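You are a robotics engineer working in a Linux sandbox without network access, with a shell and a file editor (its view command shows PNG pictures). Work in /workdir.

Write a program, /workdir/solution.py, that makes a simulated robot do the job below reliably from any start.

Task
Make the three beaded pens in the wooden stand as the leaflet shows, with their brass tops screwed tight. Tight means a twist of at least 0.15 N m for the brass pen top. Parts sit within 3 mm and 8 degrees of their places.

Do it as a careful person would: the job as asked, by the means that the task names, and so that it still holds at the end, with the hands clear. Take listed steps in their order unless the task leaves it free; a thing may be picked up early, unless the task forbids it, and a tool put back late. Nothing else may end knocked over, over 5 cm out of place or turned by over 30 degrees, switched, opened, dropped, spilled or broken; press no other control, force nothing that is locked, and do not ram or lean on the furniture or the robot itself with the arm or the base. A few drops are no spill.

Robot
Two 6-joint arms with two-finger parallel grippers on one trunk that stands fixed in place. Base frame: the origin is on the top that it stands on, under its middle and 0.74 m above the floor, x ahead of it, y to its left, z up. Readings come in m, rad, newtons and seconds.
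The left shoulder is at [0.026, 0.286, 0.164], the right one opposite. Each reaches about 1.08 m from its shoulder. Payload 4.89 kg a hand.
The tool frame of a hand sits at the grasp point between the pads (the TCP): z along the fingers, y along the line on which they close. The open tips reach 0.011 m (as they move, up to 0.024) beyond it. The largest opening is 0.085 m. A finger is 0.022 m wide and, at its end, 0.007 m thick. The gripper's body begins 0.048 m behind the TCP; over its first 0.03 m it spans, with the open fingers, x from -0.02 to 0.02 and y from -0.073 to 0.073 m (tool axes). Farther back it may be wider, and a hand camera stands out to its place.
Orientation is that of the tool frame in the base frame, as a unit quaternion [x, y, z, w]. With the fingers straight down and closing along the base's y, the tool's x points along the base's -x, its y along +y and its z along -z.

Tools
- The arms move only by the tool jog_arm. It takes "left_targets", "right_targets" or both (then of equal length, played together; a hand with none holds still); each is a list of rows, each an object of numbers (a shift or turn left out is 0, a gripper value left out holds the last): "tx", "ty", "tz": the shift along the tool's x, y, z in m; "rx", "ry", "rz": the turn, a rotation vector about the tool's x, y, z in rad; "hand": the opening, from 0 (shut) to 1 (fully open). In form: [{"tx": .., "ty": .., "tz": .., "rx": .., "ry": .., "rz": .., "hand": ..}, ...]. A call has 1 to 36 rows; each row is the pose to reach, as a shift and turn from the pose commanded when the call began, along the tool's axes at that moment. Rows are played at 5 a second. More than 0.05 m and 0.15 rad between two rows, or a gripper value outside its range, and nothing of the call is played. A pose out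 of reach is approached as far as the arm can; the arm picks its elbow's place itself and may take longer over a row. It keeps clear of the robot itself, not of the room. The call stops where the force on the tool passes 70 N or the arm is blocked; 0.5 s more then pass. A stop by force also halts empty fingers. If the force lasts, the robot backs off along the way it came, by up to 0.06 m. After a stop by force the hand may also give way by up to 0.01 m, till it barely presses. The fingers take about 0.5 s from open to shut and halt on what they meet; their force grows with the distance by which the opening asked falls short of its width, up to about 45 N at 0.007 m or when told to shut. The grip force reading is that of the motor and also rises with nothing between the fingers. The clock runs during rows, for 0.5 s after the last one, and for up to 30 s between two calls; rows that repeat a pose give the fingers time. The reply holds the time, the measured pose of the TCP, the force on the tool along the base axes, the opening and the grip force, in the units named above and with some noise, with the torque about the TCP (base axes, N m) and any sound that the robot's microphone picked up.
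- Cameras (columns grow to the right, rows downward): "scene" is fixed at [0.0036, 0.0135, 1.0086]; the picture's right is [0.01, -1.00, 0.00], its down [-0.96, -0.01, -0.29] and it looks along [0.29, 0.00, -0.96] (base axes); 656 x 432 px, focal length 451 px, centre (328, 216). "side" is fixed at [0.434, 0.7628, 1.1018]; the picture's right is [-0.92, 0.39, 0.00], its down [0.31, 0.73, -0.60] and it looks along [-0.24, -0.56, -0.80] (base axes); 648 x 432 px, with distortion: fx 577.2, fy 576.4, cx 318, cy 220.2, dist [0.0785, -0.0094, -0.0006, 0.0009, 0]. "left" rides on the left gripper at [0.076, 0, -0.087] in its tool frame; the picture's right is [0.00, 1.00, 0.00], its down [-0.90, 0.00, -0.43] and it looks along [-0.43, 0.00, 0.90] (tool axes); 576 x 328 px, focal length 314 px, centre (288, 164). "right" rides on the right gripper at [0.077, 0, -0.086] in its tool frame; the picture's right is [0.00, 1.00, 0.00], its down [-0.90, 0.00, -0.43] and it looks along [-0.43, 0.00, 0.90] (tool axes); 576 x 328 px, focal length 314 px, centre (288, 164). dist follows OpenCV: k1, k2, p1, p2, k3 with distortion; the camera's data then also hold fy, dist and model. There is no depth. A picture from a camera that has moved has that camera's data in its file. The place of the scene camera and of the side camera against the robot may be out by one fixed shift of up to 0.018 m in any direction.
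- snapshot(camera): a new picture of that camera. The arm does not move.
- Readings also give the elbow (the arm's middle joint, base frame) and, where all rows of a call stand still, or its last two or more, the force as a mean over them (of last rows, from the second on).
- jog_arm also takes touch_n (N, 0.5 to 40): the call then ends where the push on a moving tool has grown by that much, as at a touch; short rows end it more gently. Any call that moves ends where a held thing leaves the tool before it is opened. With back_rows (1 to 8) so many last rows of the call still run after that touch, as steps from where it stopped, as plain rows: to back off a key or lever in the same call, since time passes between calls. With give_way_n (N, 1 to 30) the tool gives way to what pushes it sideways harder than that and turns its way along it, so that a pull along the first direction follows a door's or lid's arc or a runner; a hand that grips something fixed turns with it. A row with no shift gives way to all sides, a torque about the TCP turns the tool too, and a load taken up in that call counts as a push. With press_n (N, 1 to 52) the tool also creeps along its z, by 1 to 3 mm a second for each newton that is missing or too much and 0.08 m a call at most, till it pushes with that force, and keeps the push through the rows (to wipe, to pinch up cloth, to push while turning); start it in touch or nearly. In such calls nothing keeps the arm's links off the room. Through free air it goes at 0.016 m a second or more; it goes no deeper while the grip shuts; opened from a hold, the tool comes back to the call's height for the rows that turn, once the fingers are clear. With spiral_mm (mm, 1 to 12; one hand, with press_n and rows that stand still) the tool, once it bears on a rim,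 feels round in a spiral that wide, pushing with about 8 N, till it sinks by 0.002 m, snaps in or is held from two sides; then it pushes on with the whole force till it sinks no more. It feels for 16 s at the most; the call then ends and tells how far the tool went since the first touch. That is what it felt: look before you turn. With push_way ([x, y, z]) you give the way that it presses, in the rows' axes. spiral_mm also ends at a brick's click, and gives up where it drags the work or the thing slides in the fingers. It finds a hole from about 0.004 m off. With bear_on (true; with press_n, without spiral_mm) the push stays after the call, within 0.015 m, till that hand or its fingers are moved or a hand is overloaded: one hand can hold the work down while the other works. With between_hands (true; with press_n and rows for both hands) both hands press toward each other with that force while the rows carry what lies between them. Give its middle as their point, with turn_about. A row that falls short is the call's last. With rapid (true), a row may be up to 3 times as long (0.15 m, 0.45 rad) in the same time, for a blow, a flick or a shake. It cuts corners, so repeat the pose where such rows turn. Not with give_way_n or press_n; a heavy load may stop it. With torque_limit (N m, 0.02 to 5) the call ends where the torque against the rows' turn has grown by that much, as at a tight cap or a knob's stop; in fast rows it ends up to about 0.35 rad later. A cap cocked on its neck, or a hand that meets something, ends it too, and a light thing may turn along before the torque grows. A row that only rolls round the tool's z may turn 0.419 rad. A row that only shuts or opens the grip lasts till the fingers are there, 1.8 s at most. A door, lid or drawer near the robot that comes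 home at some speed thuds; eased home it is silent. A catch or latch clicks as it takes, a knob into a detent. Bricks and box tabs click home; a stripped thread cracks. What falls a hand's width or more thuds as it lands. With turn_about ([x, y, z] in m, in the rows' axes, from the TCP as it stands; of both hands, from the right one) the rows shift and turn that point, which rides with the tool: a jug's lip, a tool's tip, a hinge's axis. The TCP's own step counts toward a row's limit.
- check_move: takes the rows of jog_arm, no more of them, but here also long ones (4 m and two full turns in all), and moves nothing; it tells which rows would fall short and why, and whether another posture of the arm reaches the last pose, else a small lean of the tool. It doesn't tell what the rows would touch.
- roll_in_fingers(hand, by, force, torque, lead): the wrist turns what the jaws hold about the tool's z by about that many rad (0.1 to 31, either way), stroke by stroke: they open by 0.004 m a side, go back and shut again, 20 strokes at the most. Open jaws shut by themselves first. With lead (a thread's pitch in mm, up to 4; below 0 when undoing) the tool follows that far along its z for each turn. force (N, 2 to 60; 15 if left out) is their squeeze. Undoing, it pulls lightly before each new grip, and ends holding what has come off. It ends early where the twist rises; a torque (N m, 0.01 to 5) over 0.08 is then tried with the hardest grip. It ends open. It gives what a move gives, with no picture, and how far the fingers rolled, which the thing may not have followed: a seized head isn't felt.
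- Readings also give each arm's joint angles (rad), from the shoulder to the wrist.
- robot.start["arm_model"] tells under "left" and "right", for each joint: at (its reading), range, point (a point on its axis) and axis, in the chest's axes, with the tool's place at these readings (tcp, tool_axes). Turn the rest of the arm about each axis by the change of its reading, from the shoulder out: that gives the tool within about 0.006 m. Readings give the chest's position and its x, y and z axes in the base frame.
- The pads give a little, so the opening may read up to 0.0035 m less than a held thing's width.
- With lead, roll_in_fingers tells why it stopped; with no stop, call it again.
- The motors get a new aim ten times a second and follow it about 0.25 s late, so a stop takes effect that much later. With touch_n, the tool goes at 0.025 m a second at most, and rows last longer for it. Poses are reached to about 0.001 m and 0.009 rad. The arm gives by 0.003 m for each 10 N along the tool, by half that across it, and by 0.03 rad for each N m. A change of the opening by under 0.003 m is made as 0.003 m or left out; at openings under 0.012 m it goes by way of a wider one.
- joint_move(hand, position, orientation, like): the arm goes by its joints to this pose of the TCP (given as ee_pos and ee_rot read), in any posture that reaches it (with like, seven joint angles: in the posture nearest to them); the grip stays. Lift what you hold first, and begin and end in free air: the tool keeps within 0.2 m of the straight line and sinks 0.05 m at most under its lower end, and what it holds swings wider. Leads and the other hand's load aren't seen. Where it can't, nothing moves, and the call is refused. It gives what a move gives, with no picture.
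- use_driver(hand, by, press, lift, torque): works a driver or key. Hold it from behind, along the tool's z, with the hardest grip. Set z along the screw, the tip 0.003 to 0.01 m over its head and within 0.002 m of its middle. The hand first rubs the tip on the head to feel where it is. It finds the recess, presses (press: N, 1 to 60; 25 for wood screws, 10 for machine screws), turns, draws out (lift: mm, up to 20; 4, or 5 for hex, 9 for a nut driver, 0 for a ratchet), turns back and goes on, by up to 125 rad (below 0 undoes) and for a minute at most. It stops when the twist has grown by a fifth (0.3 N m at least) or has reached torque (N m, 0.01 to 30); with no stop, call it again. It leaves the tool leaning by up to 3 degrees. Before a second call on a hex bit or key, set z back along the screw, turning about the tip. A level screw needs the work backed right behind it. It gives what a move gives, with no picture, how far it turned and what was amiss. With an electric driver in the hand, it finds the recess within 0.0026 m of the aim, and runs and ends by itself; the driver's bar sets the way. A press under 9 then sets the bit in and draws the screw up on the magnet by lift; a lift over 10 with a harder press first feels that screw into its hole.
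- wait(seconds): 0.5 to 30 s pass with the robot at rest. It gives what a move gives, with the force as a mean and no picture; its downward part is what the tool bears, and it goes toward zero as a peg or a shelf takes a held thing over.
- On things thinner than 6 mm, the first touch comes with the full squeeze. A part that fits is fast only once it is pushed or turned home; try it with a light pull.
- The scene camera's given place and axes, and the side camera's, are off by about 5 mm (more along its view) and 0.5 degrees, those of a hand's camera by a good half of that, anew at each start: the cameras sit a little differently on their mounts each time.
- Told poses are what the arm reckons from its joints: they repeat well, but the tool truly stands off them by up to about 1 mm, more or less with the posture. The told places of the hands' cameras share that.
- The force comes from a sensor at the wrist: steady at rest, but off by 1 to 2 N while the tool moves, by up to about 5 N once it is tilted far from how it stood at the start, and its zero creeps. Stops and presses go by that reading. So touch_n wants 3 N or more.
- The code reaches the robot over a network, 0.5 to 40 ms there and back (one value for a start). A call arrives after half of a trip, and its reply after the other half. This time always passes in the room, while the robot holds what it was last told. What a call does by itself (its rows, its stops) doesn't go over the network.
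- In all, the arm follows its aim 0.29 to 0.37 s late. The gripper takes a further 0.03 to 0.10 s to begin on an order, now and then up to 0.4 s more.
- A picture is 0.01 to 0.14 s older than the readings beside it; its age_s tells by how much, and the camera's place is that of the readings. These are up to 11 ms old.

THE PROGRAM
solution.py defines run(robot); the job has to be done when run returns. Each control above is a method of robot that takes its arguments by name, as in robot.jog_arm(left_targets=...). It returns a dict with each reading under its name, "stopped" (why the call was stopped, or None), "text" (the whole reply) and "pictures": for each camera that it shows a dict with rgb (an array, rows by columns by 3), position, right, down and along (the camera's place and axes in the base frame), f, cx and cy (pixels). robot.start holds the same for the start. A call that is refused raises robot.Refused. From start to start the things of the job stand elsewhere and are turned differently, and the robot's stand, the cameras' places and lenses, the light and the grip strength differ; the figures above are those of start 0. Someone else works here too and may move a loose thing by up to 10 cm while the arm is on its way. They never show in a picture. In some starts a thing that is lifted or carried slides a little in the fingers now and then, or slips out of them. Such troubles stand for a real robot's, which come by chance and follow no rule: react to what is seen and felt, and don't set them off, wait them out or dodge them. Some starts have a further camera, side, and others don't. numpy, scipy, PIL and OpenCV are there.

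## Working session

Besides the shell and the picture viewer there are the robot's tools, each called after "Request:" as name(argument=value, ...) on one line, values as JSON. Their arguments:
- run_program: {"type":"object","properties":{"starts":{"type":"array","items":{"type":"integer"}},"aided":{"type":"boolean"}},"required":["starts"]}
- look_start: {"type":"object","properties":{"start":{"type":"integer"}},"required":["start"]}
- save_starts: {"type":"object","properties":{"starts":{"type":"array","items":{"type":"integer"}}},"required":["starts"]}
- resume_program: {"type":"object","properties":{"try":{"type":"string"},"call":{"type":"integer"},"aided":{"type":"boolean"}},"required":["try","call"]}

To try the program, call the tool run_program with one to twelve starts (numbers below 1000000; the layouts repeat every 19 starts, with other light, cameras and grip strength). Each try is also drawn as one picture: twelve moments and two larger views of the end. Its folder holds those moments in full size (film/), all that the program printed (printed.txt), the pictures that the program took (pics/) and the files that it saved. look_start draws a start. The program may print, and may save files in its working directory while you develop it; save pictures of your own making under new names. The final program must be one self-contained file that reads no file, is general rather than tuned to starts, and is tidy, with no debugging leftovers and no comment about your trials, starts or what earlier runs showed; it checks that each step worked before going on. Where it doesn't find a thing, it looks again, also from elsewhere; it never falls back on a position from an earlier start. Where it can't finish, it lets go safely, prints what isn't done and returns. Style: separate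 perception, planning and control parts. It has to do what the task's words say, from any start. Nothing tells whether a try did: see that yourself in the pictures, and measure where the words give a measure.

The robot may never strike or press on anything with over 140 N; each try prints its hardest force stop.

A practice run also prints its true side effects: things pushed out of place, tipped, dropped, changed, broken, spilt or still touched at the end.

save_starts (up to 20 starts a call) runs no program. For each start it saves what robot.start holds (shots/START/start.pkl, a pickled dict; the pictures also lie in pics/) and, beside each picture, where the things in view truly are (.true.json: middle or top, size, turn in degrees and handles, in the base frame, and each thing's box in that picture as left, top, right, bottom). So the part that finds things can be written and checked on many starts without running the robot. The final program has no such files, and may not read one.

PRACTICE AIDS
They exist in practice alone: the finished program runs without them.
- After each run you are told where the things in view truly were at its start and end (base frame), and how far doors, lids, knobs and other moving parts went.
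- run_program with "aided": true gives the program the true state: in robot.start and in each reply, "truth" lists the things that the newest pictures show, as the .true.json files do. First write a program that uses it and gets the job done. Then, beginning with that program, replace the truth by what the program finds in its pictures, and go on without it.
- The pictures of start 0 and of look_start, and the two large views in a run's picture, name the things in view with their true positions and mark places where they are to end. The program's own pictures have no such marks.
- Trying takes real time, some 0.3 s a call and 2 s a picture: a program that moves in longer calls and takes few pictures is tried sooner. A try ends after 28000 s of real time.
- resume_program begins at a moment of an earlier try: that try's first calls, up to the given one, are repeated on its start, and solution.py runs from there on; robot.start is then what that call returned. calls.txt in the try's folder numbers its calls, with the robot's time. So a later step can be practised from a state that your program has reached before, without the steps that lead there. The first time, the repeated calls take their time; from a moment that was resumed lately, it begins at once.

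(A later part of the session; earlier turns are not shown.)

Request:
run_program(starts=[0,1,2,3,4,5,6,7,8], aided=true)

```text
start 0: the program ran to its end; ended at 61 s after 50 calls; force stops 0; side effects: none; picture: runs/015_start0/film.png
truly, at the start (base frame, m): wooden pen stand middle [0.209, -0.041, 0.02], turned -100.0 degrees; red round bead middle [0.244, 0.248, 0.016], turned 38.0 degrees; white disc bead middle [0.305, 0.17, 0.018], turned -90.0 degrees; green faceted bead middle [0.255, 0.332, 0.007], turned 65.0 degrees; gold beadable pen middle [0.29, -0.35, 0.075], turned -90.0 degrees; teal faceted bead middle [0.394, 0.318, 0.007], turned -153.0 degrees; blue round bead middle [0.306, 0.017, 0.008], turned -170.0 degrees; orange disc bead middle [0.305, 0.23, 0.018], turned -90.0 degrees; pink beadable pen middle [0.29, -0.23, 0.075], turned -90.0 degrees; yellow disc bead middle [0.195, 0.23, 0.018], turned -90.0 degrees; purple faceted bead middle [0.142, 0.253, 0.007], turned 156.0 degrees; pink round bead middle [0.247, 0.192, 0.016], turned -170.0 degrees; blue beadable pen middle [0.29, -0.29, 0.075], turned -90.0 degrees; brass pen top middle [0.375, -0.28, 0.008], turned 44.0 degrees; brass pen top middle [0.241, -0.243, 0.016], turned -9.0 degrees; brass pen top middle [0.238, -0.333, 0.016], turned 167.0 degrees
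truly, at the end (base frame, m): wooden pen stand middle [0.209, -0.041, 0.02], turned -100.0 degrees; red round bead middle [0.244, 0.248, 0.016], turned 38.0 degrees; white disc bead middle [0.305, 0.17, 0.018], turned -90.0 degrees; green faceted bead middle [0.255, 0.332, 0.007], turned 65.0 degrees; gold beadable pen middle [0.29, -0.35, 0.075], turned -90.0 degrees; teal faceted bead middle [0.394, 0.318, 0.007], turned -153.0 degrees; blue round bead middle [0.306, 0.017, 0.008], turned -170.0 degrees; orange disc bead middle [0.305, 0.23, 0.018], turned -90.0 degrees; pink beadable pen middle [0.29, -0.23, 0.075], turned -90.0 degrees; yellow disc bead middle [0.195, 0.23, 0.018], turned -90.0 degrees; purple faceted bead middle [0.142, 0.253, 0.007], turned 156.0 degrees; pink round bead middle [0.247, 0.192, 0.016], turned -170.0 degrees; blue beadable pen middle [0.29, -0.29, 0.075], turned -90.0 degrees; brass pen top middle [0.375, -0.28, 0.008], turned 44.0 degrees; brass pen top middle [0.241, -0.243, 0.016], turned -9.0 degrees; brass pen top middle [0.238, -0.333, 0.016], turned 167.0 degrees

start 1: the program ran to its end; ended at 63 s after 55 calls; force stops 0; side effects: none; picture: runs/015_start1/film.png
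truly, at the start (base frame, m): wooden pen stand middle [0.283, -0.008, 0.02], turned -4.0 degrees; red round bead middle [0.335, 0.352, 0.016], turned 142.0 degrees; white disc bead middle [0.405, 0.27, 0.018], turned -90.0 degrees; green faceted bead middle [0.458, 0.201, 0.007], turned -158.0 degrees; gold beadable pen middle [0.39, -0.25, 0.075], turned -90.0 degrees; teal faceted bead middle [0.212, 0.25, 0.007], turned 17.0 degrees; blue round bead middle [0.465, 0.238, 0.008], turned -167.0 degrees; orange disc bead middle [0.405, 0.33, 0.018], turned -90.0 degrees; pink beadable pen middle [0.39, -0.13, 0.075], turned -90.0 degrees; yellow disc bead middle [0.295, 0.33, 0.018], turned -90.0 degrees; purple faceted bead middle [0.198, 0.372, 0.007], turned -19.0 degrees; pink round bead middle [0.384, 0.384, 0.016], turned 18.0 degrees; blue beadable pen middle [0.39, -0.19, 0.075], turned -90.0 degrees; brass pen top middle [0.252, 0.157, 0.008], turned 107.0 degrees; brass pen top middle [0.351, -0.19, 0.016], turned 110.0 degrees; brass pen top middle [0.305, -0.25, 0.021], turned 90.0 degrees
truly, at the end (base frame, m): wooden pen stand middle [0.283, -0.008, 0.02], turned -4.0 degrees; red round bead middle [0.335, 0.352, 0.016], turned 142.0 degrees; white disc bead middle [0.405, 0.27, 0.018], turned -90.0 degrees; green faceted bead middle [0.458, 0.201, 0.007], turned -158.0 degrees; gold beadable pen middle [0.39, -0.25, 0.075], turned -90.0 degrees; teal faceted bead middle [0.212, 0.25, 0.007], turned 17.0 degrees; blue round bead middle [0.465, 0.238, 0.008], turned -167.0 degrees; orange disc bead middle [0.405, 0.33, 0.018], turned -90.0 degrees; pink beadable pen middle [0.39, -0.13, 0.075], turned -90.0 degrees; yellow disc bead middle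 [0.295, 0.33, 0.018], turned -90.0 degrees; purple faceted bead middle [0.198, 0.372, 0.007], turned -19.0 degrees; pink round bead middle [0.384, 0.384, 0.016], turned 18.0 degrees; blue beadable pen middle [0.39, -0.19, 0.075], turned -90.0 degrees; brass pen top middle [0.252, 0.157, 0.008], turned 107.0 degrees; brass pen top middle [0.351, -0.19, 0.016], turned 110.0 degrees; brass pen top middle [0.305, -0.25, 0.021], turned 90.0 degrees

start 2: the program ran to its end; ended at 64 s after 49 calls; force stops 0; side effects: none; picture: runs/015_start2/film.png
truly, at the start (base frame, m): wooden pen stand middle [0.252, -0.051, 0.02], turned -70.0 degrees; red round bead middle [0.25, 0.254, 0.021], turned -89.0 degrees; white disc bead middle [0.306, 0.195, 0.018], turned -89.0 degrees; green faceted bead middle [0.141, 0.009, 0.007], turned -54.0 degrees; gold beadable pen middle [0.29, -0.35, 0.075], turned -90.0 degrees; teal faceted bead middle [0.267, 0.085, 0.007], turned -111.0 degrees; blue round bead middle [0.305, 0.121, 0.008], turned 41.0 degrees; orange disc bead middle [0.305, 0.255, 0.018], turned -89.0 degrees; pink beadable pen middle [0.29, -0.23, 0.075], turned -90.0 degrees; yellow disc bead middle [0.195, 0.253, 0.018], turned -89.0 degrees; purple faceted bead middle [0.362, 0.313, 0.007], turned -128.0 degrees; pink round bead middle [0.251, 0.194, 0.021], turned -89.0 degrees; blue beadable pen middle [0.29, -0.29, 0.075], turned -90.0 degrees; brass pen top middle [0.358, -0.176, 0.008], turned 124.0 degrees; brass pen top middle [0.238, -0.266, 0.016], turned 107.0 degrees; brass pen top middle [0.221, -0.33, 0.016], turned -129.0 degrees
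truly, at the end (base frame, m): wooden pen stand middle [0.252, -0.051, 0.02], turned -70.0 degrees; red round bead middle [0.25, 0.254, 0.021], turned -89.0 degrees; white disc bead middle [0.306, 0.195, 0.018], turned -89.0 degrees; green faceted bead middle [0.141, 0.009, 0.007], turned -54.0 degrees; gold beadable pen middle [0.29, -0.35, 0.075], turned -90.0 degrees; teal faceted bead middle [0.267, 0.085, 0.007], turned -111.0 degrees; blue round bead middle [0.305, 0.121, 0.008], turned 41.0 degrees; orange disc bead middle [0.305, 0.255, 0.018], turned -89.0 degrees; pink beadable pen middle [0.29, -0.23, 0.075], turned -90.0 degrees; yellow disc bead middle [0.195, 0.253, 0.018], turned -89.0 degrees; purple faceted bead middle [0.362, 0.313, 0.007], turned -128.0 degrees; pink round bead middle [0.251, 0.194, 0.021], turned -89.0 degrees; blue beadable pen middle [0.29, -0.29, 0.075], turned -90.0 degrees; brass pen top middle [0.358, -0.176, 0.008], turned 124.0 degrees; brass pen top middle [0.238, -0.266, 0.016], turned 107.0 degrees; brass pen top middle [0.221, -0.33, 0.016], turned -129.0 degrees

start 3: the program ran to its end; ended at 69 s after 55 calls; force stops 0; side effects: none; picture: runs/015_start3/film.png
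truly, at the start (base frame, m): wooden pen stand middle [0.249, 0.01, 0.02], turned -106.0 degrees; red round bead middle [0.3, 0.28, 0.021], turned -90.0 degrees; white disc bead middle [0.355, 0.22, 0.018], turned -90.0 degrees; green faceted bead middle [0.315, 0.421, 0.007], turned 120.0 degrees; gold beadable pen middle [0.34, -0.3, 0.075], turned -90.0 degrees; teal faceted bead middle [0.353, 0.041, 0.007], turned -95.0 degrees; blue round bead middle [0.406, 0.115, 0.008], turned -11.0 degrees; orange disc bead middle [0.355, 0.28, 0.018], turned -90.0 degrees; pink beadable pen middle [0.34, -0.18, 0.075], turned -90.0 degrees; yellow disc bead middle [0.245, 0.28, 0.018], turned -90.0 degrees; purple faceted bead middle [0.167, 0.329, 0.007], turned -42.0 degrees; pink round bead middle [0.3, 0.22, 0.021], turned -90.0 degrees; blue beadable pen middle [0.34, -0.24, 0.075], turned -90.0 degrees; brass pen top middle [0.243, -0.138, 0.008], turned -13.0 degrees; brass pen top middle [0.311, -0.181, 0.016], turned 41.0 degrees; brass pen top middle [0.317, -0.272, 0.016], turned -61.0 degrees
truly, at the end (base frame, m): wooden pen stand middle [0.249, 0.01, 0.02], turned -106.0 degrees; red round bead middle [0.3, 0.28, 0.021], turned -90.0 degrees; white disc bead middle [0.355, 0.22, 0.018], turned -90.0 degrees; green faceted bead middle [0.315, 0.421, 0.007], turned 120.0 degrees; gold beadable pen middle [0.34, -0.3, 0.075], turned -90.0 degrees; teal faceted bead middle [0.353, 0.041, 0.007], turned -95.0 degrees; blue round bead middle [0.406, 0.115, 0.008], turned -11.0 degrees; orange disc bead middle [0.355, 0.28, 0.018], turned -90.0 degrees; pink beadable pen middle [0.34, -0.18, 0.075], turned -90.0 degrees; yellow disc bead middle [0.245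, 0.28, 0.018], turned -90.0 degrees; purple faceted bead middle [0.167, 0.329, 0.007], turned -42.0 degrees; pink round bead middle [0.3, 0.22, 0.021], turned -90.0 degrees; blue beadable pen middle [0.34, -0.24, 0.075], turned -90.0 degrees; brass pen top middle [0.243, -0.138, 0.008], turned -13.0 degrees; brass pen top middle [0.311, -0.181, 0.016], turned 41.0 degrees; brass pen top middle [0.317, -0.272, 0.016], turned -61.0 degrees

start 4: the program ran to its end; ended at 57 s after 49 calls; force stops 0; side effects: none; picture: runs/015_start4/film.png
truly, at the start (base frame, m): wooden pen stand middle [0.191, 0.016, 0.02], turned 43.0 degrees; red round bead middle [0.25, 0.28, 0.021], turned -90.0 degrees; white disc bead middle [0.305, 0.22, 0.018], turned -90.0 degrees; green faceted bead middle [0.369, 0.271, 0.007], turned -159.0 degrees; gold beadable pen middle [0.29, -0.3, 0.075], turned -90.0 degrees; teal faceted bead middle [0.297, 0.42, 0.007], turned 146.0 degrees; blue round bead middle [0.151, 0.314, 0.009], turned 107.0 degrees; orange disc bead middle [0.305, 0.28, 0.018], turned -90.0 degrees; pink beadable pen middle [0.29, -0.18, 0.075], turned -90.0 degrees; yellow disc bead middle [0.195, 0.28, 0.018], turned -90.0 degrees; purple faceted bead middle [0.367, 0.193, 0.007], turned -111.0 degrees; pink round bead middle [0.25, 0.22, 0.021], turned -90.0 degrees; blue beadable pen middle [0.29, -0.24, 0.075], turned -90.0 degrees; brass pen top middle [0.186, -0.383, 0.008], turned -92.0 degrees; brass pen top middle [0.259, -0.231, 0.016], turned -69.0 degrees; brass pen top middle [0.205, -0.3, 0.021], turned 90.0 degrees
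truly, at the end (base frame, m): wooden pen stand middle [0.191, 0.016, 0.02], turned 43.0 degrees; red round bead middle [0.25, 0.28, 0.021], turned -90.0 degrees; white disc bead middle [0.305, 0.22, 0.018], turned -90.0 degrees; green faceted bead middle [0.369, 0.271, 0.007], turned -159.0 degrees; gold beadable pen middle [0.29, -0.3, 0.075], turned -90.0 degrees; teal faceted bead middle [0.297, 0.42, 0.007], turned 146.0 degrees; blue round bead middle [0.151, 0.314, 0.009], turned 107.0 degrees; orange disc bead middle [0.305, 0.28, 0.018], turned -90.0 degrees; pink beadable pen middle [0.29, -0.18, 0.075], turned -90.0 degrees; yellow disc bead middle [0.195, 0.28, 0.018], turned -90.0 degrees; purple faceted bead middle [0.367, 0.193, 0.007], turned -111.0 degrees; pink round bead middle [0.25, 0.22, 0.021], turned -90.0 degrees; blue beadable pen middle [0.29, -0.24, 0.075], turned -90.0 degrees; brass pen top middle [0.186, -0.383, 0.008], turned -92.0 degrees; brass pen top middle [0.259, -0.231, 0.016], turned -69.0 degrees; brass pen top middle [0.205, -0.3, 0.021], turned 90.0 degrees

start 5: the program ran to its end; ended at 53 s after 59 calls; force stops 0; side effects: none; picture: runs/015_start5/film.png
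truly, at the start (base frame, m): wooden pen stand middle [0.243, -0.03, 0.02], turned -38.0 degrees; red round bead middle [0.268, 0.305, 0.016], turned 94.0 degrees; white disc bead middle [0.305, 0.22, 0.018], turned -90.0 degrees; green faceted bead middle [0.211, 0.407, 0.007], turned -171.0 degrees; gold beadable pen middle [0.29, -0.3, 0.075], turned -90.0 degrees; teal faceted bead middle [0.348, 0.389, 0.007], turned -169.0 degrees; blue round bead middle [0.29, 0.414, 0.008], turned -27.0 degrees; orange disc bead middle [0.305, 0.28, 0.018], turned -90.0 degrees; pink beadable pen middle [0.29, -0.18, 0.075], turned -90.0 degrees; yellow disc bead middle [0.195, 0.28, 0.018], turned -90.0 degrees; purple faceted bead middle [0.136, 0.152, 0.007], turned 173.0 degrees; pink round bead middle [0.211, 0.233, 0.017], turned -66.0 degrees; blue beadable pen middle [0.29, -0.24, 0.075], turned -90.0 degrees; brass pen top middle [0.148, -0.234, 0.008], turned 166.0 degrees; brass pen top middle [0.239, -0.276, 0.016], turned -32.0 degrees; brass pen top middle [0.205, -0.3, 0.021], turned 90.0 degrees
truly, at the end (base frame, m): wooden pen stand middle [0.243, -0.03, 0.02], turned -38.0 degrees; red round bead middle [0.268, 0.305, 0.016], turned 94.0 degrees; white disc bead middle [0.305, 0.22, 0.018], turned -90.0 degrees; green faceted bead middle [0.211, 0.407, 0.007], turned -171.0 degrees; gold beadable pen middle [0.29, -0.3, 0.075], turned -90.0 degrees; teal faceted bead middle [0.348, 0.389, 0.007], turned -169.0 degrees; blue round bead middle [0.29, 0.414, 0.008], turned -27.0 degrees; orange disc bead middle [0.305, 0.28, 0.018], turned -90.0 degrees; pink beadable pen middle [0.29, -0.18, 0.075], turned -90.0 degrees; yellow disc bead middle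 [0.195, 0.28, 0.018], turned -90.0 degrees; purple faceted bead middle [0.136, 0.152, 0.007], turned 173.0 degrees; pink round bead middle [0.211, 0.233, 0.017], turned -66.0 degrees; blue beadable pen middle [0.29, -0.24, 0.075], turned -90.0 degrees; brass pen top middle [0.148, -0.234, 0.008], turned 166.0 degrees; brass pen top middle [0.239, -0.276, 0.016], turned -32.0 degrees; brass pen top middle [0.205, -0.3, 0.021], turned 90.0 degrees

start 6: the program ran to its end; ended at 61 s after 55 calls; force stops 0; side effects: none; picture: runs/015_start6/film.png
truly, at the start (base frame, m): wooden pen stand middle [0.337, -0.026, 0.02], turned 55.0 degrees; red round bead middle [0.344, 0.288, 0.021], turned 154.0 degrees; white disc bead middle [0.404, 0.172, 0.018], turned -89.0 degrees; green faceted bead middle [0.457, 0.091, 0.007], turned -135.0 degrees; gold beadable pen middle [0.39, -0.35, 0.075], turned -90.0 degrees; teal faceted bead middle [0.256, 0.179, 0.007], turned -133.0 degrees; blue round bead middle [0.212, 0.255, 0.008], turned 124.0 degrees; orange disc bead middle [0.402, 0.232, 0.018], turned -89.0 degrees; pink beadable pen middle [0.39, -0.23, 0.075], turned -90.0 degrees; yellow disc bead middle [0.292, 0.23, 0.018], turned -89.0 degrees; purple faceted bead middle [0.313, 0.362, 0.007], turned 117.0 degrees; pink round bead middle [0.363, 0.197, 0.016], turned -79.0 degrees; blue beadable pen middle [0.39, -0.29, 0.075], turned -90.0 degrees; brass pen top middle [0.371, -0.164, 0.008], turned -145.0 degrees; brass pen top middle [0.358, -0.326, 0.016], turned -74.0 degrees; brass pen top middle [0.326, -0.283, 0.016], turned 152.0 degrees
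truly, at the end (base frame, m): wooden pen stand middle [0.337, -0.026, 0.02], turned 55.0 degrees; red round bead middle [0.344, 0.288, 0.021], turned 154.0 degrees; white disc bead middle [0.404, 0.172, 0.018], turned -89.0 degrees; green faceted bead middle [0.457, 0.091, 0.007], turned -135.0 degrees; gold beadable pen middle [0.39, -0.35, 0.075], turned -90.0 degrees; teal faceted bead middle [0.256, 0.179, 0.007], turned -133.0 degrees; blue round bead middle [0.212, 0.255, 0.008], turned 124.0 degrees; orange disc bead middle [0.402, 0.232, 0.018], turned -89.0 degrees; pink beadable pen middle [0.39, -0.23, 0.075], turned -90.0 degrees; yellow disc bead middle [0.292, 0.23, 0.018], turned -89.0 degrees; purple faceted bead middle [0.313, 0.362, 0.007], turned 117.0 degrees; pink round bead middle [0.363, 0.197, 0.016], turned -79.0 degrees; blue beadable pen middle [0.39, -0.29, 0.075], turned -90.0 degrees; brass pen top middle [0.371, -0.164, 0.008], turned -145.0 degrees; brass pen top middle [0.358, -0.326, 0.016], turned -74.0 degrees; brass pen top middle [0.326, -0.283, 0.016], turned 152.0 degrees

start 7: the program ran to its end; ended at 67 s after 55 calls; force stops 0; side effects: none; picture: runs/015_start7/film.png
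truly, at the start (base frame, m): wooden pen stand middle [0.309, -0.006, 0.02], turned 99.0 degrees; red round bead middle [0.359, 0.254, 0.016], turned 76.0 degrees; white disc bead middle [0.405, 0.22, 0.018], turned -90.0 degrees; green faceted bead middle [0.408, 0.075, 0.007], turned -48.0 degrees; gold beadable pen middle [0.39, -0.3, 0.075], turned -90.0 degrees; teal faceted bead middle [0.239, 0.396, 0.007], turned 155.0 degrees; blue round bead middle [0.444, 0.256, 0.008], turned -134.0 degrees; orange disc bead middle [0.405, 0.28, 0.018], turned -90.0 degrees; pink beadable pen middle [0.39, -0.18, 0.075], turned -90.0 degrees; yellow disc bead middle [0.295, 0.28, 0.018], turned -90.0 degrees; purple faceted bead middle [0.402, 0.384, 0.007], turned -28.0 degrees; pink round bead middle [0.35, 0.22, 0.021], turned -90.0 degrees; blue beadable pen middle [0.39, -0.24, 0.075], turned -90.0 degrees; brass pen top middle [0.408, -0.131, 0.008], turned -123.0 degrees; brass pen top middle [0.333, -0.235, 0.016], turned -142.0 degrees; brass pen top middle [0.305, -0.3, 0.021], turned 90.0 degrees
truly, at the end (base frame, m): wooden pen stand middle [0.309, -0.006, 0.02], turned 99.0 degrees; red round bead middle [0.359, 0.254, 0.016], turned 76.0 degrees; white disc bead middle [0.405, 0.22, 0.018], turned -90.0 degrees; green faceted bead middle [0.408, 0.075, 0.007], turned -48.0 degrees; gold beadable pen middle [0.39, -0.3, 0.075], turned -90.0 degrees; teal faceted bead middle [0.239, 0.396, 0.007], turned 155.0 degrees; blue round bead middle [0.444, 0.256, 0.008], turned -134.0 degrees; orange disc bead middle [0.405, 0.28, 0.018], turned -90.0 degrees; pink beadable pen middle [0.39, -0.18, 0.075], turned -90.0 degrees; yellow disc bead middle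 [0.295, 0.28, 0.018], turned -90.0 degrees; purple faceted bead middle [0.402, 0.384, 0.007], turned -28.0 degrees; pink round bead middle [0.35, 0.22, 0.021], turned -90.0 degrees; blue beadable pen middle [0.39, -0.24, 0.075], turned -90.0 degrees; brass pen top middle [0.408, -0.131, 0.008], turned -123.0 degrees; brass pen top middle [0.333, -0.235, 0.016], turned -142.0 degrees; brass pen top middle [0.305, -0.3, 0.021], turned 90.0 degrees

start 8: the program ran to its end; ended at 66 s after 50 calls; force stops 0; side effects: none; picture: runs/015_start8/film.png
truly, at the start (base frame, m): wooden pen stand middle [0.303, -0.009, 0.02], turned -90.0 degrees; red round bead middle [0.29, 0.19, 0.016], turned 25.0 degrees; white disc bead middle [0.355, 0.17, 0.018], turned -90.0 degrees; green faceted bead middle [0.39, 0.06, 0.007], turned -13.0 degrees; gold beadable pen middle [0.34, -0.35, 0.075], turned -90.0 degrees; teal faceted bead middle [0.176, 0.23, 0.007], turned -174.0 degrees; blue round bead middle [0.409, 0.335, 0.008], turned 124.0 degrees; orange disc bead middle [0.355, 0.23, 0.018], turned -90.0 degrees; pink beadable pen middle [0.34, -0.23, 0.075], turned -90.0 degrees; yellow disc bead middle [0.245, 0.23, 0.018], turned -90.0 degrees; purple faceted bead middle [0.408, 0.225, 0.007], turned 28.0 degrees; pink round bead middle [0.29, 0.282, 0.016], turned 146.0 degrees; blue beadable pen middle [0.34, -0.29, 0.075], turned -90.0 degrees; brass pen top middle [0.177, 0.079, 0.008], turned -129.0 degrees; brass pen top middle [0.289, -0.292, 0.016], turned 29.0 degrees; brass pen top middle [0.295, -0.251, 0.016], turned 164.0 degrees
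truly, at the end (base frame, m): wooden pen stand middle [0.303, -0.009, 0.02], turned -90.0 degrees; red round bead middle [0.29, 0.19, 0.016], turned 25.0 degrees; white disc bead middle [0.355, 0.17, 0.018], turned -90.0 degrees; green faceted bead middle [0.39, 0.06, 0.007], turned -13.0 degrees; gold beadable pen middle [0.34, -0.35, 0.075], turned -90.0 degrees; teal faceted bead middle [0.176, 0.23, 0.007], turned -174.0 degrees; blue round bead middle [0.409, 0.335, 0.008], turned 124.0 degrees; orange disc bead middle [0.355, 0.23, 0.018], turned -90.0 degrees; pink beadable pen middle [0.34, -0.23, 0.075], turned -90.0 degrees; yellow disc bead middle [0.245, 0.23, 0.018], turned -90.0 degrees; purple faceted bead middle [0.408, 0.225, 0.007], turned 28.0 degrees; pink round bead middle [0.29, 0.282, 0.016], turned 146.0 degrees; blue beadable pen middle [0.34, -0.29, 0.075], turned -90.0 degrees; brass pen top middle [0.177, 0.079, 0.008], turned -129.0 degrees; brass pen top middle [0.289, -0.292, 0.016], turned 29.0 degrees; brass pen top middle [0.295, -0.251, 0.016], turned 164.0 degrees
```

Request:
run_program(starts=[9,10,11,12,13,14,15,17,18], aided=true)

```text
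start 9: the program ran to its end; ended at 62 s after 55 calls; force stops 0; side effects: none; picture: runs/016_start9/film.png
truly, at the start (base frame, m): wooden pen stand middle [0.328, -0.001, 0.02], turned -93.0 degrees; red round bead middle [0.315, 0.336, 0.017], turned 95.0 degrees; white disc bead middle [0.405, 0.22, 0.018], turned -90.0 degrees; green faceted bead middle [0.201, 0.133, 0.007], turned 55.0 degrees; gold beadable pen middle [0.39, -0.3, 0.075], turned -90.0 degrees; teal faceted bead middle [0.41, 0.1, 0.007], turned 53.0 degrees; blue round bead middle [0.239, 0.35, 0.008], turned -114.0 degrees; orange disc bead middle [0.405, 0.28, 0.018], turned -90.0 degrees; pink beadable pen middle [0.39, -0.18, 0.075], turned -90.0 degrees; yellow disc bead middle [0.295, 0.28, 0.018], turned -90.0 degrees; purple faceted bead middle [0.501, 0.302, 0.007], turned 10.0 degrees; pink round bead middle [0.363, 0.262, 0.016], turned -90.0 degrees; blue beadable pen middle [0.39, -0.24, 0.075], turned -90.0 degrees; brass pen top middle [0.463, -0.364, 0.008], turned -87.0 degrees; brass pen top middle [0.355, -0.183, 0.016], turned 166.0 degrees; brass pen top middle [0.305, -0.3, 0.021], turned 90.0 degrees
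truly, at the end (base frame, m): wooden pen stand middle [0.328, -0.001, 0.02], turned -93.0 degrees; red round bead middle [0.315, 0.336, 0.017], turned 95.0 degrees; white disc bead middle [0.405, 0.22, 0.018], turned -90.0 degrees; green faceted bead middle [0.201, 0.133, 0.007], turned 55.0 degrees; gold beadable pen middle [0.39, -0.3, 0.075], turned -90.0 degrees; teal faceted bead middle [0.41, 0.1, 0.007], turned 53.0 degrees; blue round bead middle [0.239, 0.35, 0.008], turned -114.0 degrees; orange disc bead middle [0.405, 0.28, 0.018], turned -90.0 degrees; pink beadable pen middle [0.39, -0.18, 0.075], turned -90.0 degrees; yellow disc bead middle [0.295, 0.28, 0.018], turned -90.0 degrees; purple faceted bead middle [0.501, 0.302, 0.007], turned 10.0 degrees; pink round bead middle [0.363, 0.262, 0.016], turned -90.0 degrees; blue beadable pen middle [0.39, -0.24, 0.075], turned -90.0 degrees; brass pen top middle [0.463, -0.364, 0.008], turned -87.0 degrees; brass pen top middle [0.355, -0.183, 0.016], turned 166.0 degrees; brass pen top middle [0.305, -0.3, 0.021], turned 90.0 degrees

start 10: the program ran to its end; ended at 56 s after 49 calls; force stops 0; side effects: none; picture: runs/016_start10/film.png
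truly, at the start (base frame, m): wooden pen stand middle [0.312, 0.009, 0.02], turned -103.0 degrees; red round bead middle [0.354, 0.272, 0.021], turned -89.0 degrees; white disc bead middle [0.41, 0.213, 0.018], turned -89.0 degrees; green faceted bead middle [0.247, 0.279, 0.007], turned 149.0 degrees; gold beadable pen middle [0.39, -0.3, 0.075], turned -90.0 degrees; teal faceted bead middle [0.448, 0.203, 0.007], turned 109.0 degrees; blue round bead middle [0.298, 0.372, 0.008], turned -174.0 degrees; orange disc bead middle [0.408, 0.273, 0.018], turned -89.0 degrees; pink beadable pen middle [0.39, -0.18, 0.075], turned -90.0 degrees; yellow disc bead middle [0.299, 0.271, 0.018], turned -89.0 degrees; purple faceted bead middle [0.232, 0.234, 0.007], turned 156.0 degrees; pink round bead middle [0.363, 0.231, 0.016], turned -103.0 degrees; blue beadable pen middle [0.39, -0.24, 0.075], turned -90.0 degrees; brass pen top middle [0.232, -0.226, 0.008], turned -64.0 degrees; brass pen top middle [0.339, -0.208, 0.016], turned 48.0 degrees; brass pen top middle [0.356, -0.28, 0.016], turned 128.0 degrees
truly, at the end (base frame, m): wooden pen stand middle [0.312, 0.009, 0.02], turned -103.0 degrees; red round bead middle [0.354, 0.272, 0.021], turned -89.0 degrees; white disc bead middle [0.41, 0.213, 0.018], turned -89.0 degrees; green faceted bead middle [0.247, 0.279, 0.007], turned 149.0 degrees; gold beadable pen middle [0.39, -0.3, 0.075], turned -90.0 degrees; teal faceted bead middle [0.448, 0.203, 0.007], turned 109.0 degrees; blue round bead middle [0.298, 0.372, 0.008], turned -174.0 degrees; orange disc bead middle [0.408, 0.273, 0.018], turned -89.0 degrees; pink beadable pen middle [0.39, -0.18, 0.075], turned -90.0 degrees; yellow disc bead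 middle [0.299, 0.271, 0.018], turned -89.0 degrees; purple faceted bead middle [0.232, 0.234, 0.007], turned 156.0 degrees; pink round bead middle [0.363, 0.231, 0.016], turned -103.0 degrees; blue beadable pen middle [0.39, -0.24, 0.075], turned -90.0 degrees; brass pen top middle [0.232, -0.226, 0.008], turned -64.0 degrees; brass pen top middle [0.339, -0.208, 0.016], turned 48.0 degrees; brass pen top middle [0.356, -0.28, 0.016], turned 128.0 degrees

start 11: the program ran to its end; ended at 73 s after 56 calls; force stops 0; side effects: none; picture: runs/016_start11/film.png
truly, at the start (base frame, m): wooden pen stand middle [0.342, -0.093, 0.02], turned 90.0 degrees; red round bead middle [0.343, 0.19, 0.016], turned 87.0 degrees; white disc bead middle [0.405, 0.12, 0.018], turned -90.0 degrees; green faceted bead middle [0.273, 0.308, 0.007], turned 168.0 degrees; gold beadable pen middle [0.39, -0.4, 0.075], turned -90.0 degrees; teal faceted bead middle [0.493, 0.274, 0.007], turned 53.0 degrees; blue round bead middle [0.298, 0.239, 0.021], turned -128.0 degrees; orange disc bead middle [0.405, 0.18, 0.018], turned -90.0 degrees; pink beadable pen middle [0.39, -0.28, 0.075], turned -90.0 degrees; yellow disc bead middle [0.295, 0.18, 0.018], turned -90.0 degrees; purple faceted bead middle [0.275, 0.055, 0.007], turned 108.0 degrees; pink round bead middle [0.353, 0.147, 0.016], turned -96.0 degrees; blue beadable pen middle [0.39, -0.34, 0.075], turned -90.0 degrees; brass pen top middle [0.232, -0.375, 0.008], turned 85.0 degrees; brass pen top middle [0.307, -0.284, 0.022], turned 65.0 degrees; brass pen top middle [0.335, -0.34, 0.016], turned 13.0 degrees
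truly, at the end (base frame, m): wooden pen stand middle [0.342, -0.093, 0.02], turned 90.0 degrees; red round bead middle [0.343, 0.19, 0.016], turned 87.0 degrees; white disc bead middle [0.405, 0.12, 0.018], turned -90.0 degrees; green faceted bead middle [0.273, 0.308, 0.007], turned 168.0 degrees; gold beadable pen middle [0.39, -0.4, 0.075], turned -90.0 degrees; teal faceted bead middle [0.493, 0.274, 0.007], turned 53.0 degrees; blue round bead middle [0.298, 0.239, 0.021], turned -128.0 degrees; orange disc bead middle [0.405, 0.18, 0.018], turned -90.0 degrees; pink beadable pen middle [0.39, -0.28, 0.075], turned -90.0 degrees; yellow disc bead middle [0.295, 0.18, 0.018], turned -90.0 degrees; purple faceted bead middle [0.275, 0.055, 0.007], turned 108.0 degrees; pink round bead middle [0.353, 0.147, 0.016], turned -96.0 degrees; blue beadable pen middle [0.39, -0.34, 0.075], turned -90.0 degrees; brass pen top middle [0.232, -0.375, 0.008], turned 85.0 degrees; brass pen top middle [0.307, -0.284, 0.022], turned 65.0 degrees; brass pen top middle [0.335, -0.34, 0.016], turned 13.0 degrees

start 12: the program ran to its end; ended at 58 s after 49 calls; force stops 0; side effects: none; picture: runs/016_start12/film.png
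truly, at the start (base frame, m): wooden pen stand middle [0.25, -0.139, 0.02], turned 149.0 degrees; red round bead middle [0.23, 0.193, 0.016], turned -70.0 degrees; white disc bead middle [0.305, 0.12, 0.018], turned -90.0 degrees; green faceted bead middle [0.371, 0.013, 0.007], turned 67.0 degrees; gold beadable pen middle [0.29, -0.4, 0.075], turned -90.0 degrees; teal faceted bead middle [0.11, 0.25, 0.007], turned 5.0 degrees; blue round bead middle [0.314, 0.327, 0.008], turned -82.0 degrees; orange disc bead middle [0.305, 0.18, 0.018], turned -90.0 degrees; pink beadable pen middle [0.29, -0.28, 0.075], turned -90.0 degrees; yellow disc bead middle [0.195, 0.18, 0.018], turned -90.0 degrees; purple faceted bead middle [0.152, 0.192, 0.007], turned 36.0 degrees; pink round bead middle [0.25, 0.12, 0.021], turned -90.0 degrees; blue beadable pen middle [0.29, -0.34, 0.075], turned -90.0 degrees; brass pen top middle [0.221, -0.01, 0.008], turned 154.0 degrees; brass pen top middle [0.228, -0.389, 0.016], turned -144.0 degrees; brass pen top middle [0.239, -0.309, 0.016], turned -61.0 degrees
truly, at the end (base frame, m): wooden pen stand middle [0.25, -0.139, 0.02], turned 149.0 degrees; red round bead middle [0.23, 0.193, 0.016], turned -70.0 degrees; white disc bead middle [0.305, 0.12, 0.018], turned -90.0 degrees; green faceted bead middle [0.371, 0.013, 0.007], turned 67.0 degrees; gold beadable pen middle [0.29, -0.4, 0.075], turned -90.0 degrees; teal faceted bead middle [0.11, 0.25, 0.007], turned 5.0 degrees; blue round bead middle [0.314, 0.327, 0.008], turned -82.0 degrees; orange disc bead middle [0.305, 0.18, 0.018], turned -90.0 degrees; pink beadable pen middle [0.29, -0.28, 0.075], turned -90.0 degrees; yellow disc bead middle [0.195, 0.18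, 0.018], turned -90.0 degrees; purple faceted bead middle [0.152, 0.192, 0.007], turned 36.0 degrees; pink round bead middle [0.25, 0.12, 0.021], turned -90.0 degrees; blue beadable pen middle [0.29, -0.34, 0.075], turned -90.0 degrees; brass pen top middle [0.221, -0.01, 0.008], turned 154.0 degrees; brass pen top middle [0.228, -0.389, 0.016], turned -144.0 degrees; brass pen top middle [0.239, -0.309, 0.016], turned -61.0 degrees

start 13: the program ran to its end; ended at 66 s after 55 calls; force stops 0; side effects: none; picture: runs/016_start13/film.png
truly, at the start (base frame, m): wooden pen stand middle [0.374, -0.006, 0.02], turned -102.0 degrees; red round bead middle [0.35, 0.28, 0.021], turned -90.0 degrees; white disc bead middle [0.405, 0.22, 0.018], turned -90.0 degrees; green faceted bead middle [0.197, 0.205, 0.007], turned -112.0 degrees; gold beadable pen middle [0.39, -0.3, 0.075], turned -90.0 degrees; teal faceted bead middle [0.279, 0.087, 0.007], turned -89.0 degrees; blue round bead middle [0.246, 0.33, 0.008], turned 163.0 degrees; orange disc bead middle [0.405, 0.28, 0.018], turned -90.0 degrees; pink beadable pen middle [0.39, -0.18, 0.075], turned -90.0 degrees; yellow disc bead middle [0.295, 0.28, 0.018], turned -90.0 degrees; purple faceted bead middle [0.464, 0.215, 0.007], turned 29.0 degrees; pink round bead middle [0.333, 0.337, 0.016], turned 162.0 degrees; blue beadable pen middle [0.39, -0.24, 0.075], turned -90.0 degrees; brass pen top middle [0.357, 0.146, 0.008], turned 151.0 degrees; brass pen top middle [0.349, -0.245, 0.016], turned 98.0 degrees; brass pen top middle [0.298, -0.205, 0.016], turned 39.0 degrees
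truly, at the end (base frame, m): wooden pen stand middle [0.374, -0.006, 0.02], turned -102.0 degrees; red round bead middle [0.35, 0.28, 0.021], turned -90.0 degrees; white disc bead middle [0.405, 0.22, 0.018], turned -90.0 degrees; green faceted bead middle [0.197, 0.205, 0.007], turned -112.0 degrees; gold beadable pen middle [0.39, -0.3, 0.075], turned -90.0 degrees; teal faceted bead middle [0.279, 0.087, 0.007], turned -89.0 degrees; blue round bead middle [0.246, 0.33, 0.008], turned 163.0 degrees; orange disc bead middle [0.405, 0.28, 0.018], turned -90.0 degrees; pink beadable pen middle [0.39, -0.18, 0.075], turned -90.0 degrees; yellow disc bead middle [0.295, 0.28, 0.018], turned -90.0 degrees; purple faceted bead middle [0.464, 0.215, 0.007], turned 29.0 degrees; pink round bead middle [0.333, 0.337, 0.016], turned 162.0 degrees; blue beadable pen middle [0.39, -0.24, 0.075], turned -90.0 degrees; brass pen top middle [0.357, 0.146, 0.008], turned 151.0 degrees; brass pen top middle [0.349, -0.245, 0.016], turned 98.0 degrees; brass pen top middle [0.298, -0.205, 0.016], turned 39.0 degrees

start 14: the program ran to its end; ended at 51 s after 43 calls; force stops 0; side effects: none; picture: runs/016_start14/film.png
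truly, at the start (base frame, m): wooden pen stand middle [0.296, 0.092, 0.02], turned -95.0 degrees; red round bead middle [0.325, 0.422, 0.016], turned 126.0 degrees; white disc bead middle [0.355, 0.32, 0.018], turned -90.0 degrees; green faceted bead middle [0.406, 0.338, 0.007], turned 96.0 degrees; gold beadable pen middle [0.34, -0.2, 0.075], turned -90.0 degrees; teal faceted bead middle [0.253, 0.533, 0.007], turned 52.0 degrees; blue round bead middle [0.373, 0.131, 0.008], turned 73.0 degrees; orange disc bead middle [0.355, 0.38, 0.018], turned -90.0 degrees; pink beadable pen middle [0.34, -0.08, 0.075], turned -90.0 degrees; yellow disc bead middle [0.245, 0.38, 0.018], turned -90.0 degrees; purple faceted bead middle [0.206, 0.303, 0.007], turned -74.0 degrees; pink round bead middle [0.3, 0.32, 0.021], turned -90.0 degrees; blue beadable pen middle [0.34, -0.14, 0.075], turned -90.0 degrees; brass pen top middle [0.204, 0.032, 0.008], turned -105.0 degrees; brass pen top middle [0.286, -0.096, 0.016], turned -131.0 degrees; brass pen top middle [0.255, -0.2, 0.021], turned 90.0 degrees
truly, at the end (base frame, m): wooden pen stand middle [0.296, 0.092, 0.02], turned -95.0 degrees; red round bead middle [0.325, 0.422, 0.016], turned 126.0 degrees; white disc bead middle [0.355, 0.32, 0.018], turned -90.0 degrees; green faceted bead middle [0.406, 0.338, 0.007], turned 96.0 degrees; gold beadable pen middle [0.34, -0.2, 0.075], turned -90.0 degrees; teal faceted bead middle [0.253, 0.533, 0.007], turned 52.0 degrees; blue round bead middle [0.373, 0.131, 0.008], turned 73.0 degrees; orange disc bead middle [0.355, 0.38, 0.018], turned -90.0 degrees; pink beadable pen middle [0.34, -0.08, 0.075], turned -90.0 degrees; yellow disc bead middle [0.245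, 0.38, 0.018], turned -90.0 degrees; purple faceted bead middle [0.206, 0.303, 0.007], turned -74.0 degrees; pink round bead middle [0.3, 0.32, 0.021], turned -90.0 degrees; blue beadable pen middle [0.34, -0.14, 0.075], turned -90.0 degrees; brass pen top middle [0.204, 0.032, 0.008], turned -105.0 degrees; brass pen top middle [0.286, -0.096, 0.016], turned -131.0 degrees; brass pen top middle [0.255, -0.2, 0.021], turned 90.0 degrees

start 15: the program ran to its end; ended at 59 s after 49 calls; force stops 0; side effects: none; picture: runs/016_start15/film.png
truly, at the start (base frame, m): wooden pen stand middle [0.295, -0.071, 0.02], turned -73.0 degrees; red round bead middle [0.326, 0.219, 0.016], turned 17.0 degrees; white disc bead middle [0.355, 0.12, 0.018], turned -90.0 degrees; green faceted bead middle [0.174, 0.169, 0.007], turned -81.0 degrees; gold beadable pen middle [0.34, -0.4, 0.075], turned -90.0 degrees; teal faceted bead middle [0.273, 0.324, 0.007], turned -122.0 degrees; blue round bead middle [0.414, 0.021, 0.008], turned -175.0 degrees; orange disc bead middle [0.355, 0.18, 0.018], turned -90.0 degrees; pink beadable pen middle [0.34, -0.28, 0.075], turned -90.0 degrees; yellow disc bead middle [0.245, 0.18, 0.018], turned -90.0 degrees; purple faceted bead middle [0.372, 0.312, 0.007], turned 106.0 degrees; pink round bead middle [0.3, 0.12, 0.021], turned -90.0 degrees; blue beadable pen middle [0.34, -0.34, 0.075], turned -90.0 degrees; brass pen top middle [0.201, 0.0, 0.008], turned -22.0 degrees; brass pen top middle [0.281, -0.312, 0.016], turned 90.0 degrees; brass pen top middle [0.274, -0.382, 0.016], turned -9.0 degrees
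truly, at the end (base frame, m): wooden pen stand middle [0.295, -0.071, 0.02], turned -73.0 degrees; red round bead middle [0.326, 0.219, 0.016], turned 17.0 degrees; white disc bead middle [0.355, 0.12, 0.018], turned -90.0 degrees; green faceted bead middle [0.174, 0.169, 0.007], turned -81.0 degrees; gold beadable pen middle [0.34, -0.4, 0.075], turned -90.0 degrees; teal faceted bead middle [0.273, 0.324, 0.007], turned -122.0 degrees; blue round bead middle [0.414, 0.021, 0.008], turned -175.0 degrees; orange disc bead middle [0.355, 0.18, 0.018], turned -90.0 degrees; pink beadable pen middle [0.34, -0.28, 0.075], turned -90.0 degrees; yellow disc bead middle [0.245, 0.18, 0.018], turned -90.0 degrees; purple faceted bead middle [0.372, 0.312, 0.007], turned 106.0 degrees; pink round bead middle [0.3, 0.12, 0.021], turned -90.0 degrees; blue beadable pen middle [0.34, -0.34, 0.075], turned -90.0 degrees; brass pen top middle [0.201, 0.0, 0.008], turned -22.0 degrees; brass pen top middle [0.281, -0.312, 0.016], turned 90.0 degrees; brass pen top middle [0.274, -0.382, 0.016], turned -9.0 degrees

start 17: the program ran to its end; ended at 71 s after 55 calls; force stops 0; side effects: none; picture: runs/016_start17/film.png
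truly, at the start (base frame, m): wooden pen stand middle [0.354, -0.013, 0.02], turned 56.0 degrees; red round bead middle [0.369, 0.297, 0.016], turned -67.0 degrees; white disc bead middle [0.404, 0.237, 0.018], turned -94.0 degrees; green faceted bead middle [0.243, 0.142, 0.007], turned 140.0 degrees; gold beadable pen middle [0.39, -0.3, 0.075], turned -90.0 degrees; teal faceted bead middle [0.451, 0.349, 0.007], turned 40.0 degrees; blue round bead middle [0.325, 0.199, 0.008], turned 138.0 degrees; orange disc bead middle [0.408, 0.297, 0.018], turned -94.0 degrees; pink beadable pen middle [0.39, -0.18, 0.075], turned -90.0 degrees; yellow disc bead middle [0.298, 0.305, 0.018], turned -94.0 degrees; purple faceted bead middle [0.409, 0.399, 0.007], turned 168.0 degrees; pink round bead middle [0.356, 0.254, 0.016], turned -27.0 degrees; blue beadable pen middle [0.39, -0.24, 0.075], turned -90.0 degrees; brass pen top middle [0.292, -0.3, 0.017], turned -64.0 degrees; brass pen top middle [0.354, -0.24, 0.016], turned -142.0 degrees; brass pen top middle [0.331, -0.281, 0.016], turned -117.0 degrees
truly, at the end (base frame, m): wooden pen stand middle [0.354, -0.013, 0.02], turned 56.0 degrees; red round bead middle [0.369, 0.297, 0.016], turned -67.0 degrees; white disc bead middle [0.404, 0.237, 0.018], turned -94.0 degrees; green faceted bead middle [0.243, 0.142, 0.007], turned 140.0 degrees; gold beadable pen middle [0.39, -0.3, 0.075], turned -90.0 degrees; teal faceted bead middle [0.451, 0.349, 0.007], turned 40.0 degrees; blue round bead middle [0.325, 0.199, 0.008], turned 138.0 degrees; orange disc bead middle [0.408, 0.297, 0.018], turned -94.0 degrees; pink beadable pen middle [0.39, -0.18, 0.075], turned -90.0 degrees; yellow disc bead middle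 [0.298, 0.305, 0.018], turned -94.0 degrees; purple faceted bead middle [0.409, 0.399, 0.007], turned 168.0 degrees; pink round bead middle [0.356, 0.254, 0.016], turned -27.0 degrees; blue beadable pen middle [0.39, -0.24, 0.075], turned -90.0 degrees; brass pen top middle [0.292, -0.3, 0.017], turned -64.0 degrees; brass pen top middle [0.354, -0.24, 0.016], turned -142.0 degrees; brass pen top middle [0.331, -0.281, 0.016], turned -117.0 degrees

start 18: the program ran to its end; ended at 62 s after 55 calls; force stops 0; side effects: none; picture: runs/016_start18/film.png
truly, at the start (base frame, m): wooden pen stand middle [0.322, -0.054, 0.02], turned -129.0 degrees; red round bead middle [0.3, 0.23, 0.021], turned -90.0 degrees; white disc bead middle [0.355, 0.17, 0.018], turned -90.0 degrees; green faceted bead middle [0.352, 0.352, 0.007], turned -29.0 degrees; gold beadable pen middle [0.34, -0.35, 0.075], turned -90.0 degrees; teal faceted bead middle [0.263, 0.098, 0.007], turned 168.0 degrees; blue round bead middle [0.159, -0.127, 0.008], turned -52.0 degrees; orange disc bead middle [0.355, 0.23, 0.018], turned -90.0 degrees; pink beadable pen middle [0.34, -0.23, 0.075], turned -90.0 degrees; yellow disc bead middle [0.245, 0.23, 0.018], turned -90.0 degrees; purple faceted bead middle [0.155, 0.251, 0.007], turned 28.0 degrees; pink round bead middle [0.3, 0.17, 0.021], turned -90.0 degrees; blue beadable pen middle [0.34, -0.29, 0.075], turned -90.0 degrees; brass pen top middle [0.248, -0.406, 0.008], turned -17.0 degrees; brass pen top middle [0.285, -0.334, 0.016], turned -146.0 degrees; brass pen top middle [0.249, -0.241, 0.017], turned -105.0 degrees
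truly, at the end (base frame, m): wooden pen stand middle [0.322, -0.054, 0.02], turned -129.0 degrees; red round bead middle [0.3, 0.23, 0.021], turned -90.0 degrees; white disc bead middle [0.355, 0.17, 0.018], turned -90.0 degrees; green faceted bead middle [0.352, 0.352, 0.007], turned -29.0 degrees; gold beadable pen middle [0.34, -0.35, 0.075], turned -90.0 degrees; teal faceted bead middle [0.263, 0.098, 0.007], turned 168.0 degrees; blue round bead middle [0.159, -0.127, 0.008], turned -52.0 degrees; orange disc bead middle [0.355, 0.23, 0.018], turned -90.0 degrees; pink beadable pen middle [0.34, -0.23, 0.075], turned -90.0 degrees; yellow disc bead middle [0.245, 0.23, 0.018], turned -90.0 degrees; purple faceted bead middle [0.155, 0.251, 0.007], turned 28.0 degrees; pink round bead middle [0.3, 0.17, 0.021], turned -90.0 degrees; blue beadable pen middle [0.34, -0.29, 0.075], turned -90.0 degrees; brass pen top middle [0.248, -0.406, 0.008], turned -17.0 degrees; brass pen top middle [0.285, -0.334, 0.016], turned -146.0 degrees; brass pen top middle [0.249, -0.241, 0.017], turned -105.0 degrees
```

```bash
cd /workdir; ls runs; grep -h -c CLOSE runs/0[123]*/log.txt | tr '\n' ' '; grep -E "disagree|no route|REFUSED|stopped" runs/0[123]*/log.txt | cut -c1-150 | head
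```

```text
002_start0
003_start13
004_start0
005_start0
006_start0
007_start0
008_start0
009_start0
010_start0
011_start9
012_start16
013_start16
014_start16
015_start0
015_start1
015_start2
015_start3
015_start4
015_start5
015_start6
015_start7
015_start8
016_start10
016_start11
016_start12
016_start13
016_start14
016_start15
016_start17
016_start18
016_start9
0 0 0 0 4 6 8 6 8 6 4 8 8 6 6 8 6 8 4 6 8 8 8 runs/015_start5/log.txt:disagree right [ 0.148 -0.234  0.06 ]
runs/015_start5/log.txt:disagree right [ 0.148 -0.234  0.06 ]
runs/015_start5/log.txt:disagree right [ 0.148 -0.234  0.06 ]
runs/015_start5/log.txt:disagree right [ 0.148 -0.234  0.06 ]
runs/015_start5/log.txt:disagree right [ 0.148 -0.234  0.06 ]
runs/015_start5/log.txt:disagree right [ 0.148 -0.234  0.06 ]
runs/015_start5/log.txt:disagree right [ 0.148 -0.234  0.06 ]
runs/015_start5/log.txt:disagree right [ 0.148 -0.234  0.06 ]
runs/015_start5/log.txt:no route right [ 0.148 -0.234  0.06 ]
runs/015_start5/log.txt:disagree right [ 0.148 -0.234  0.06 ]
```

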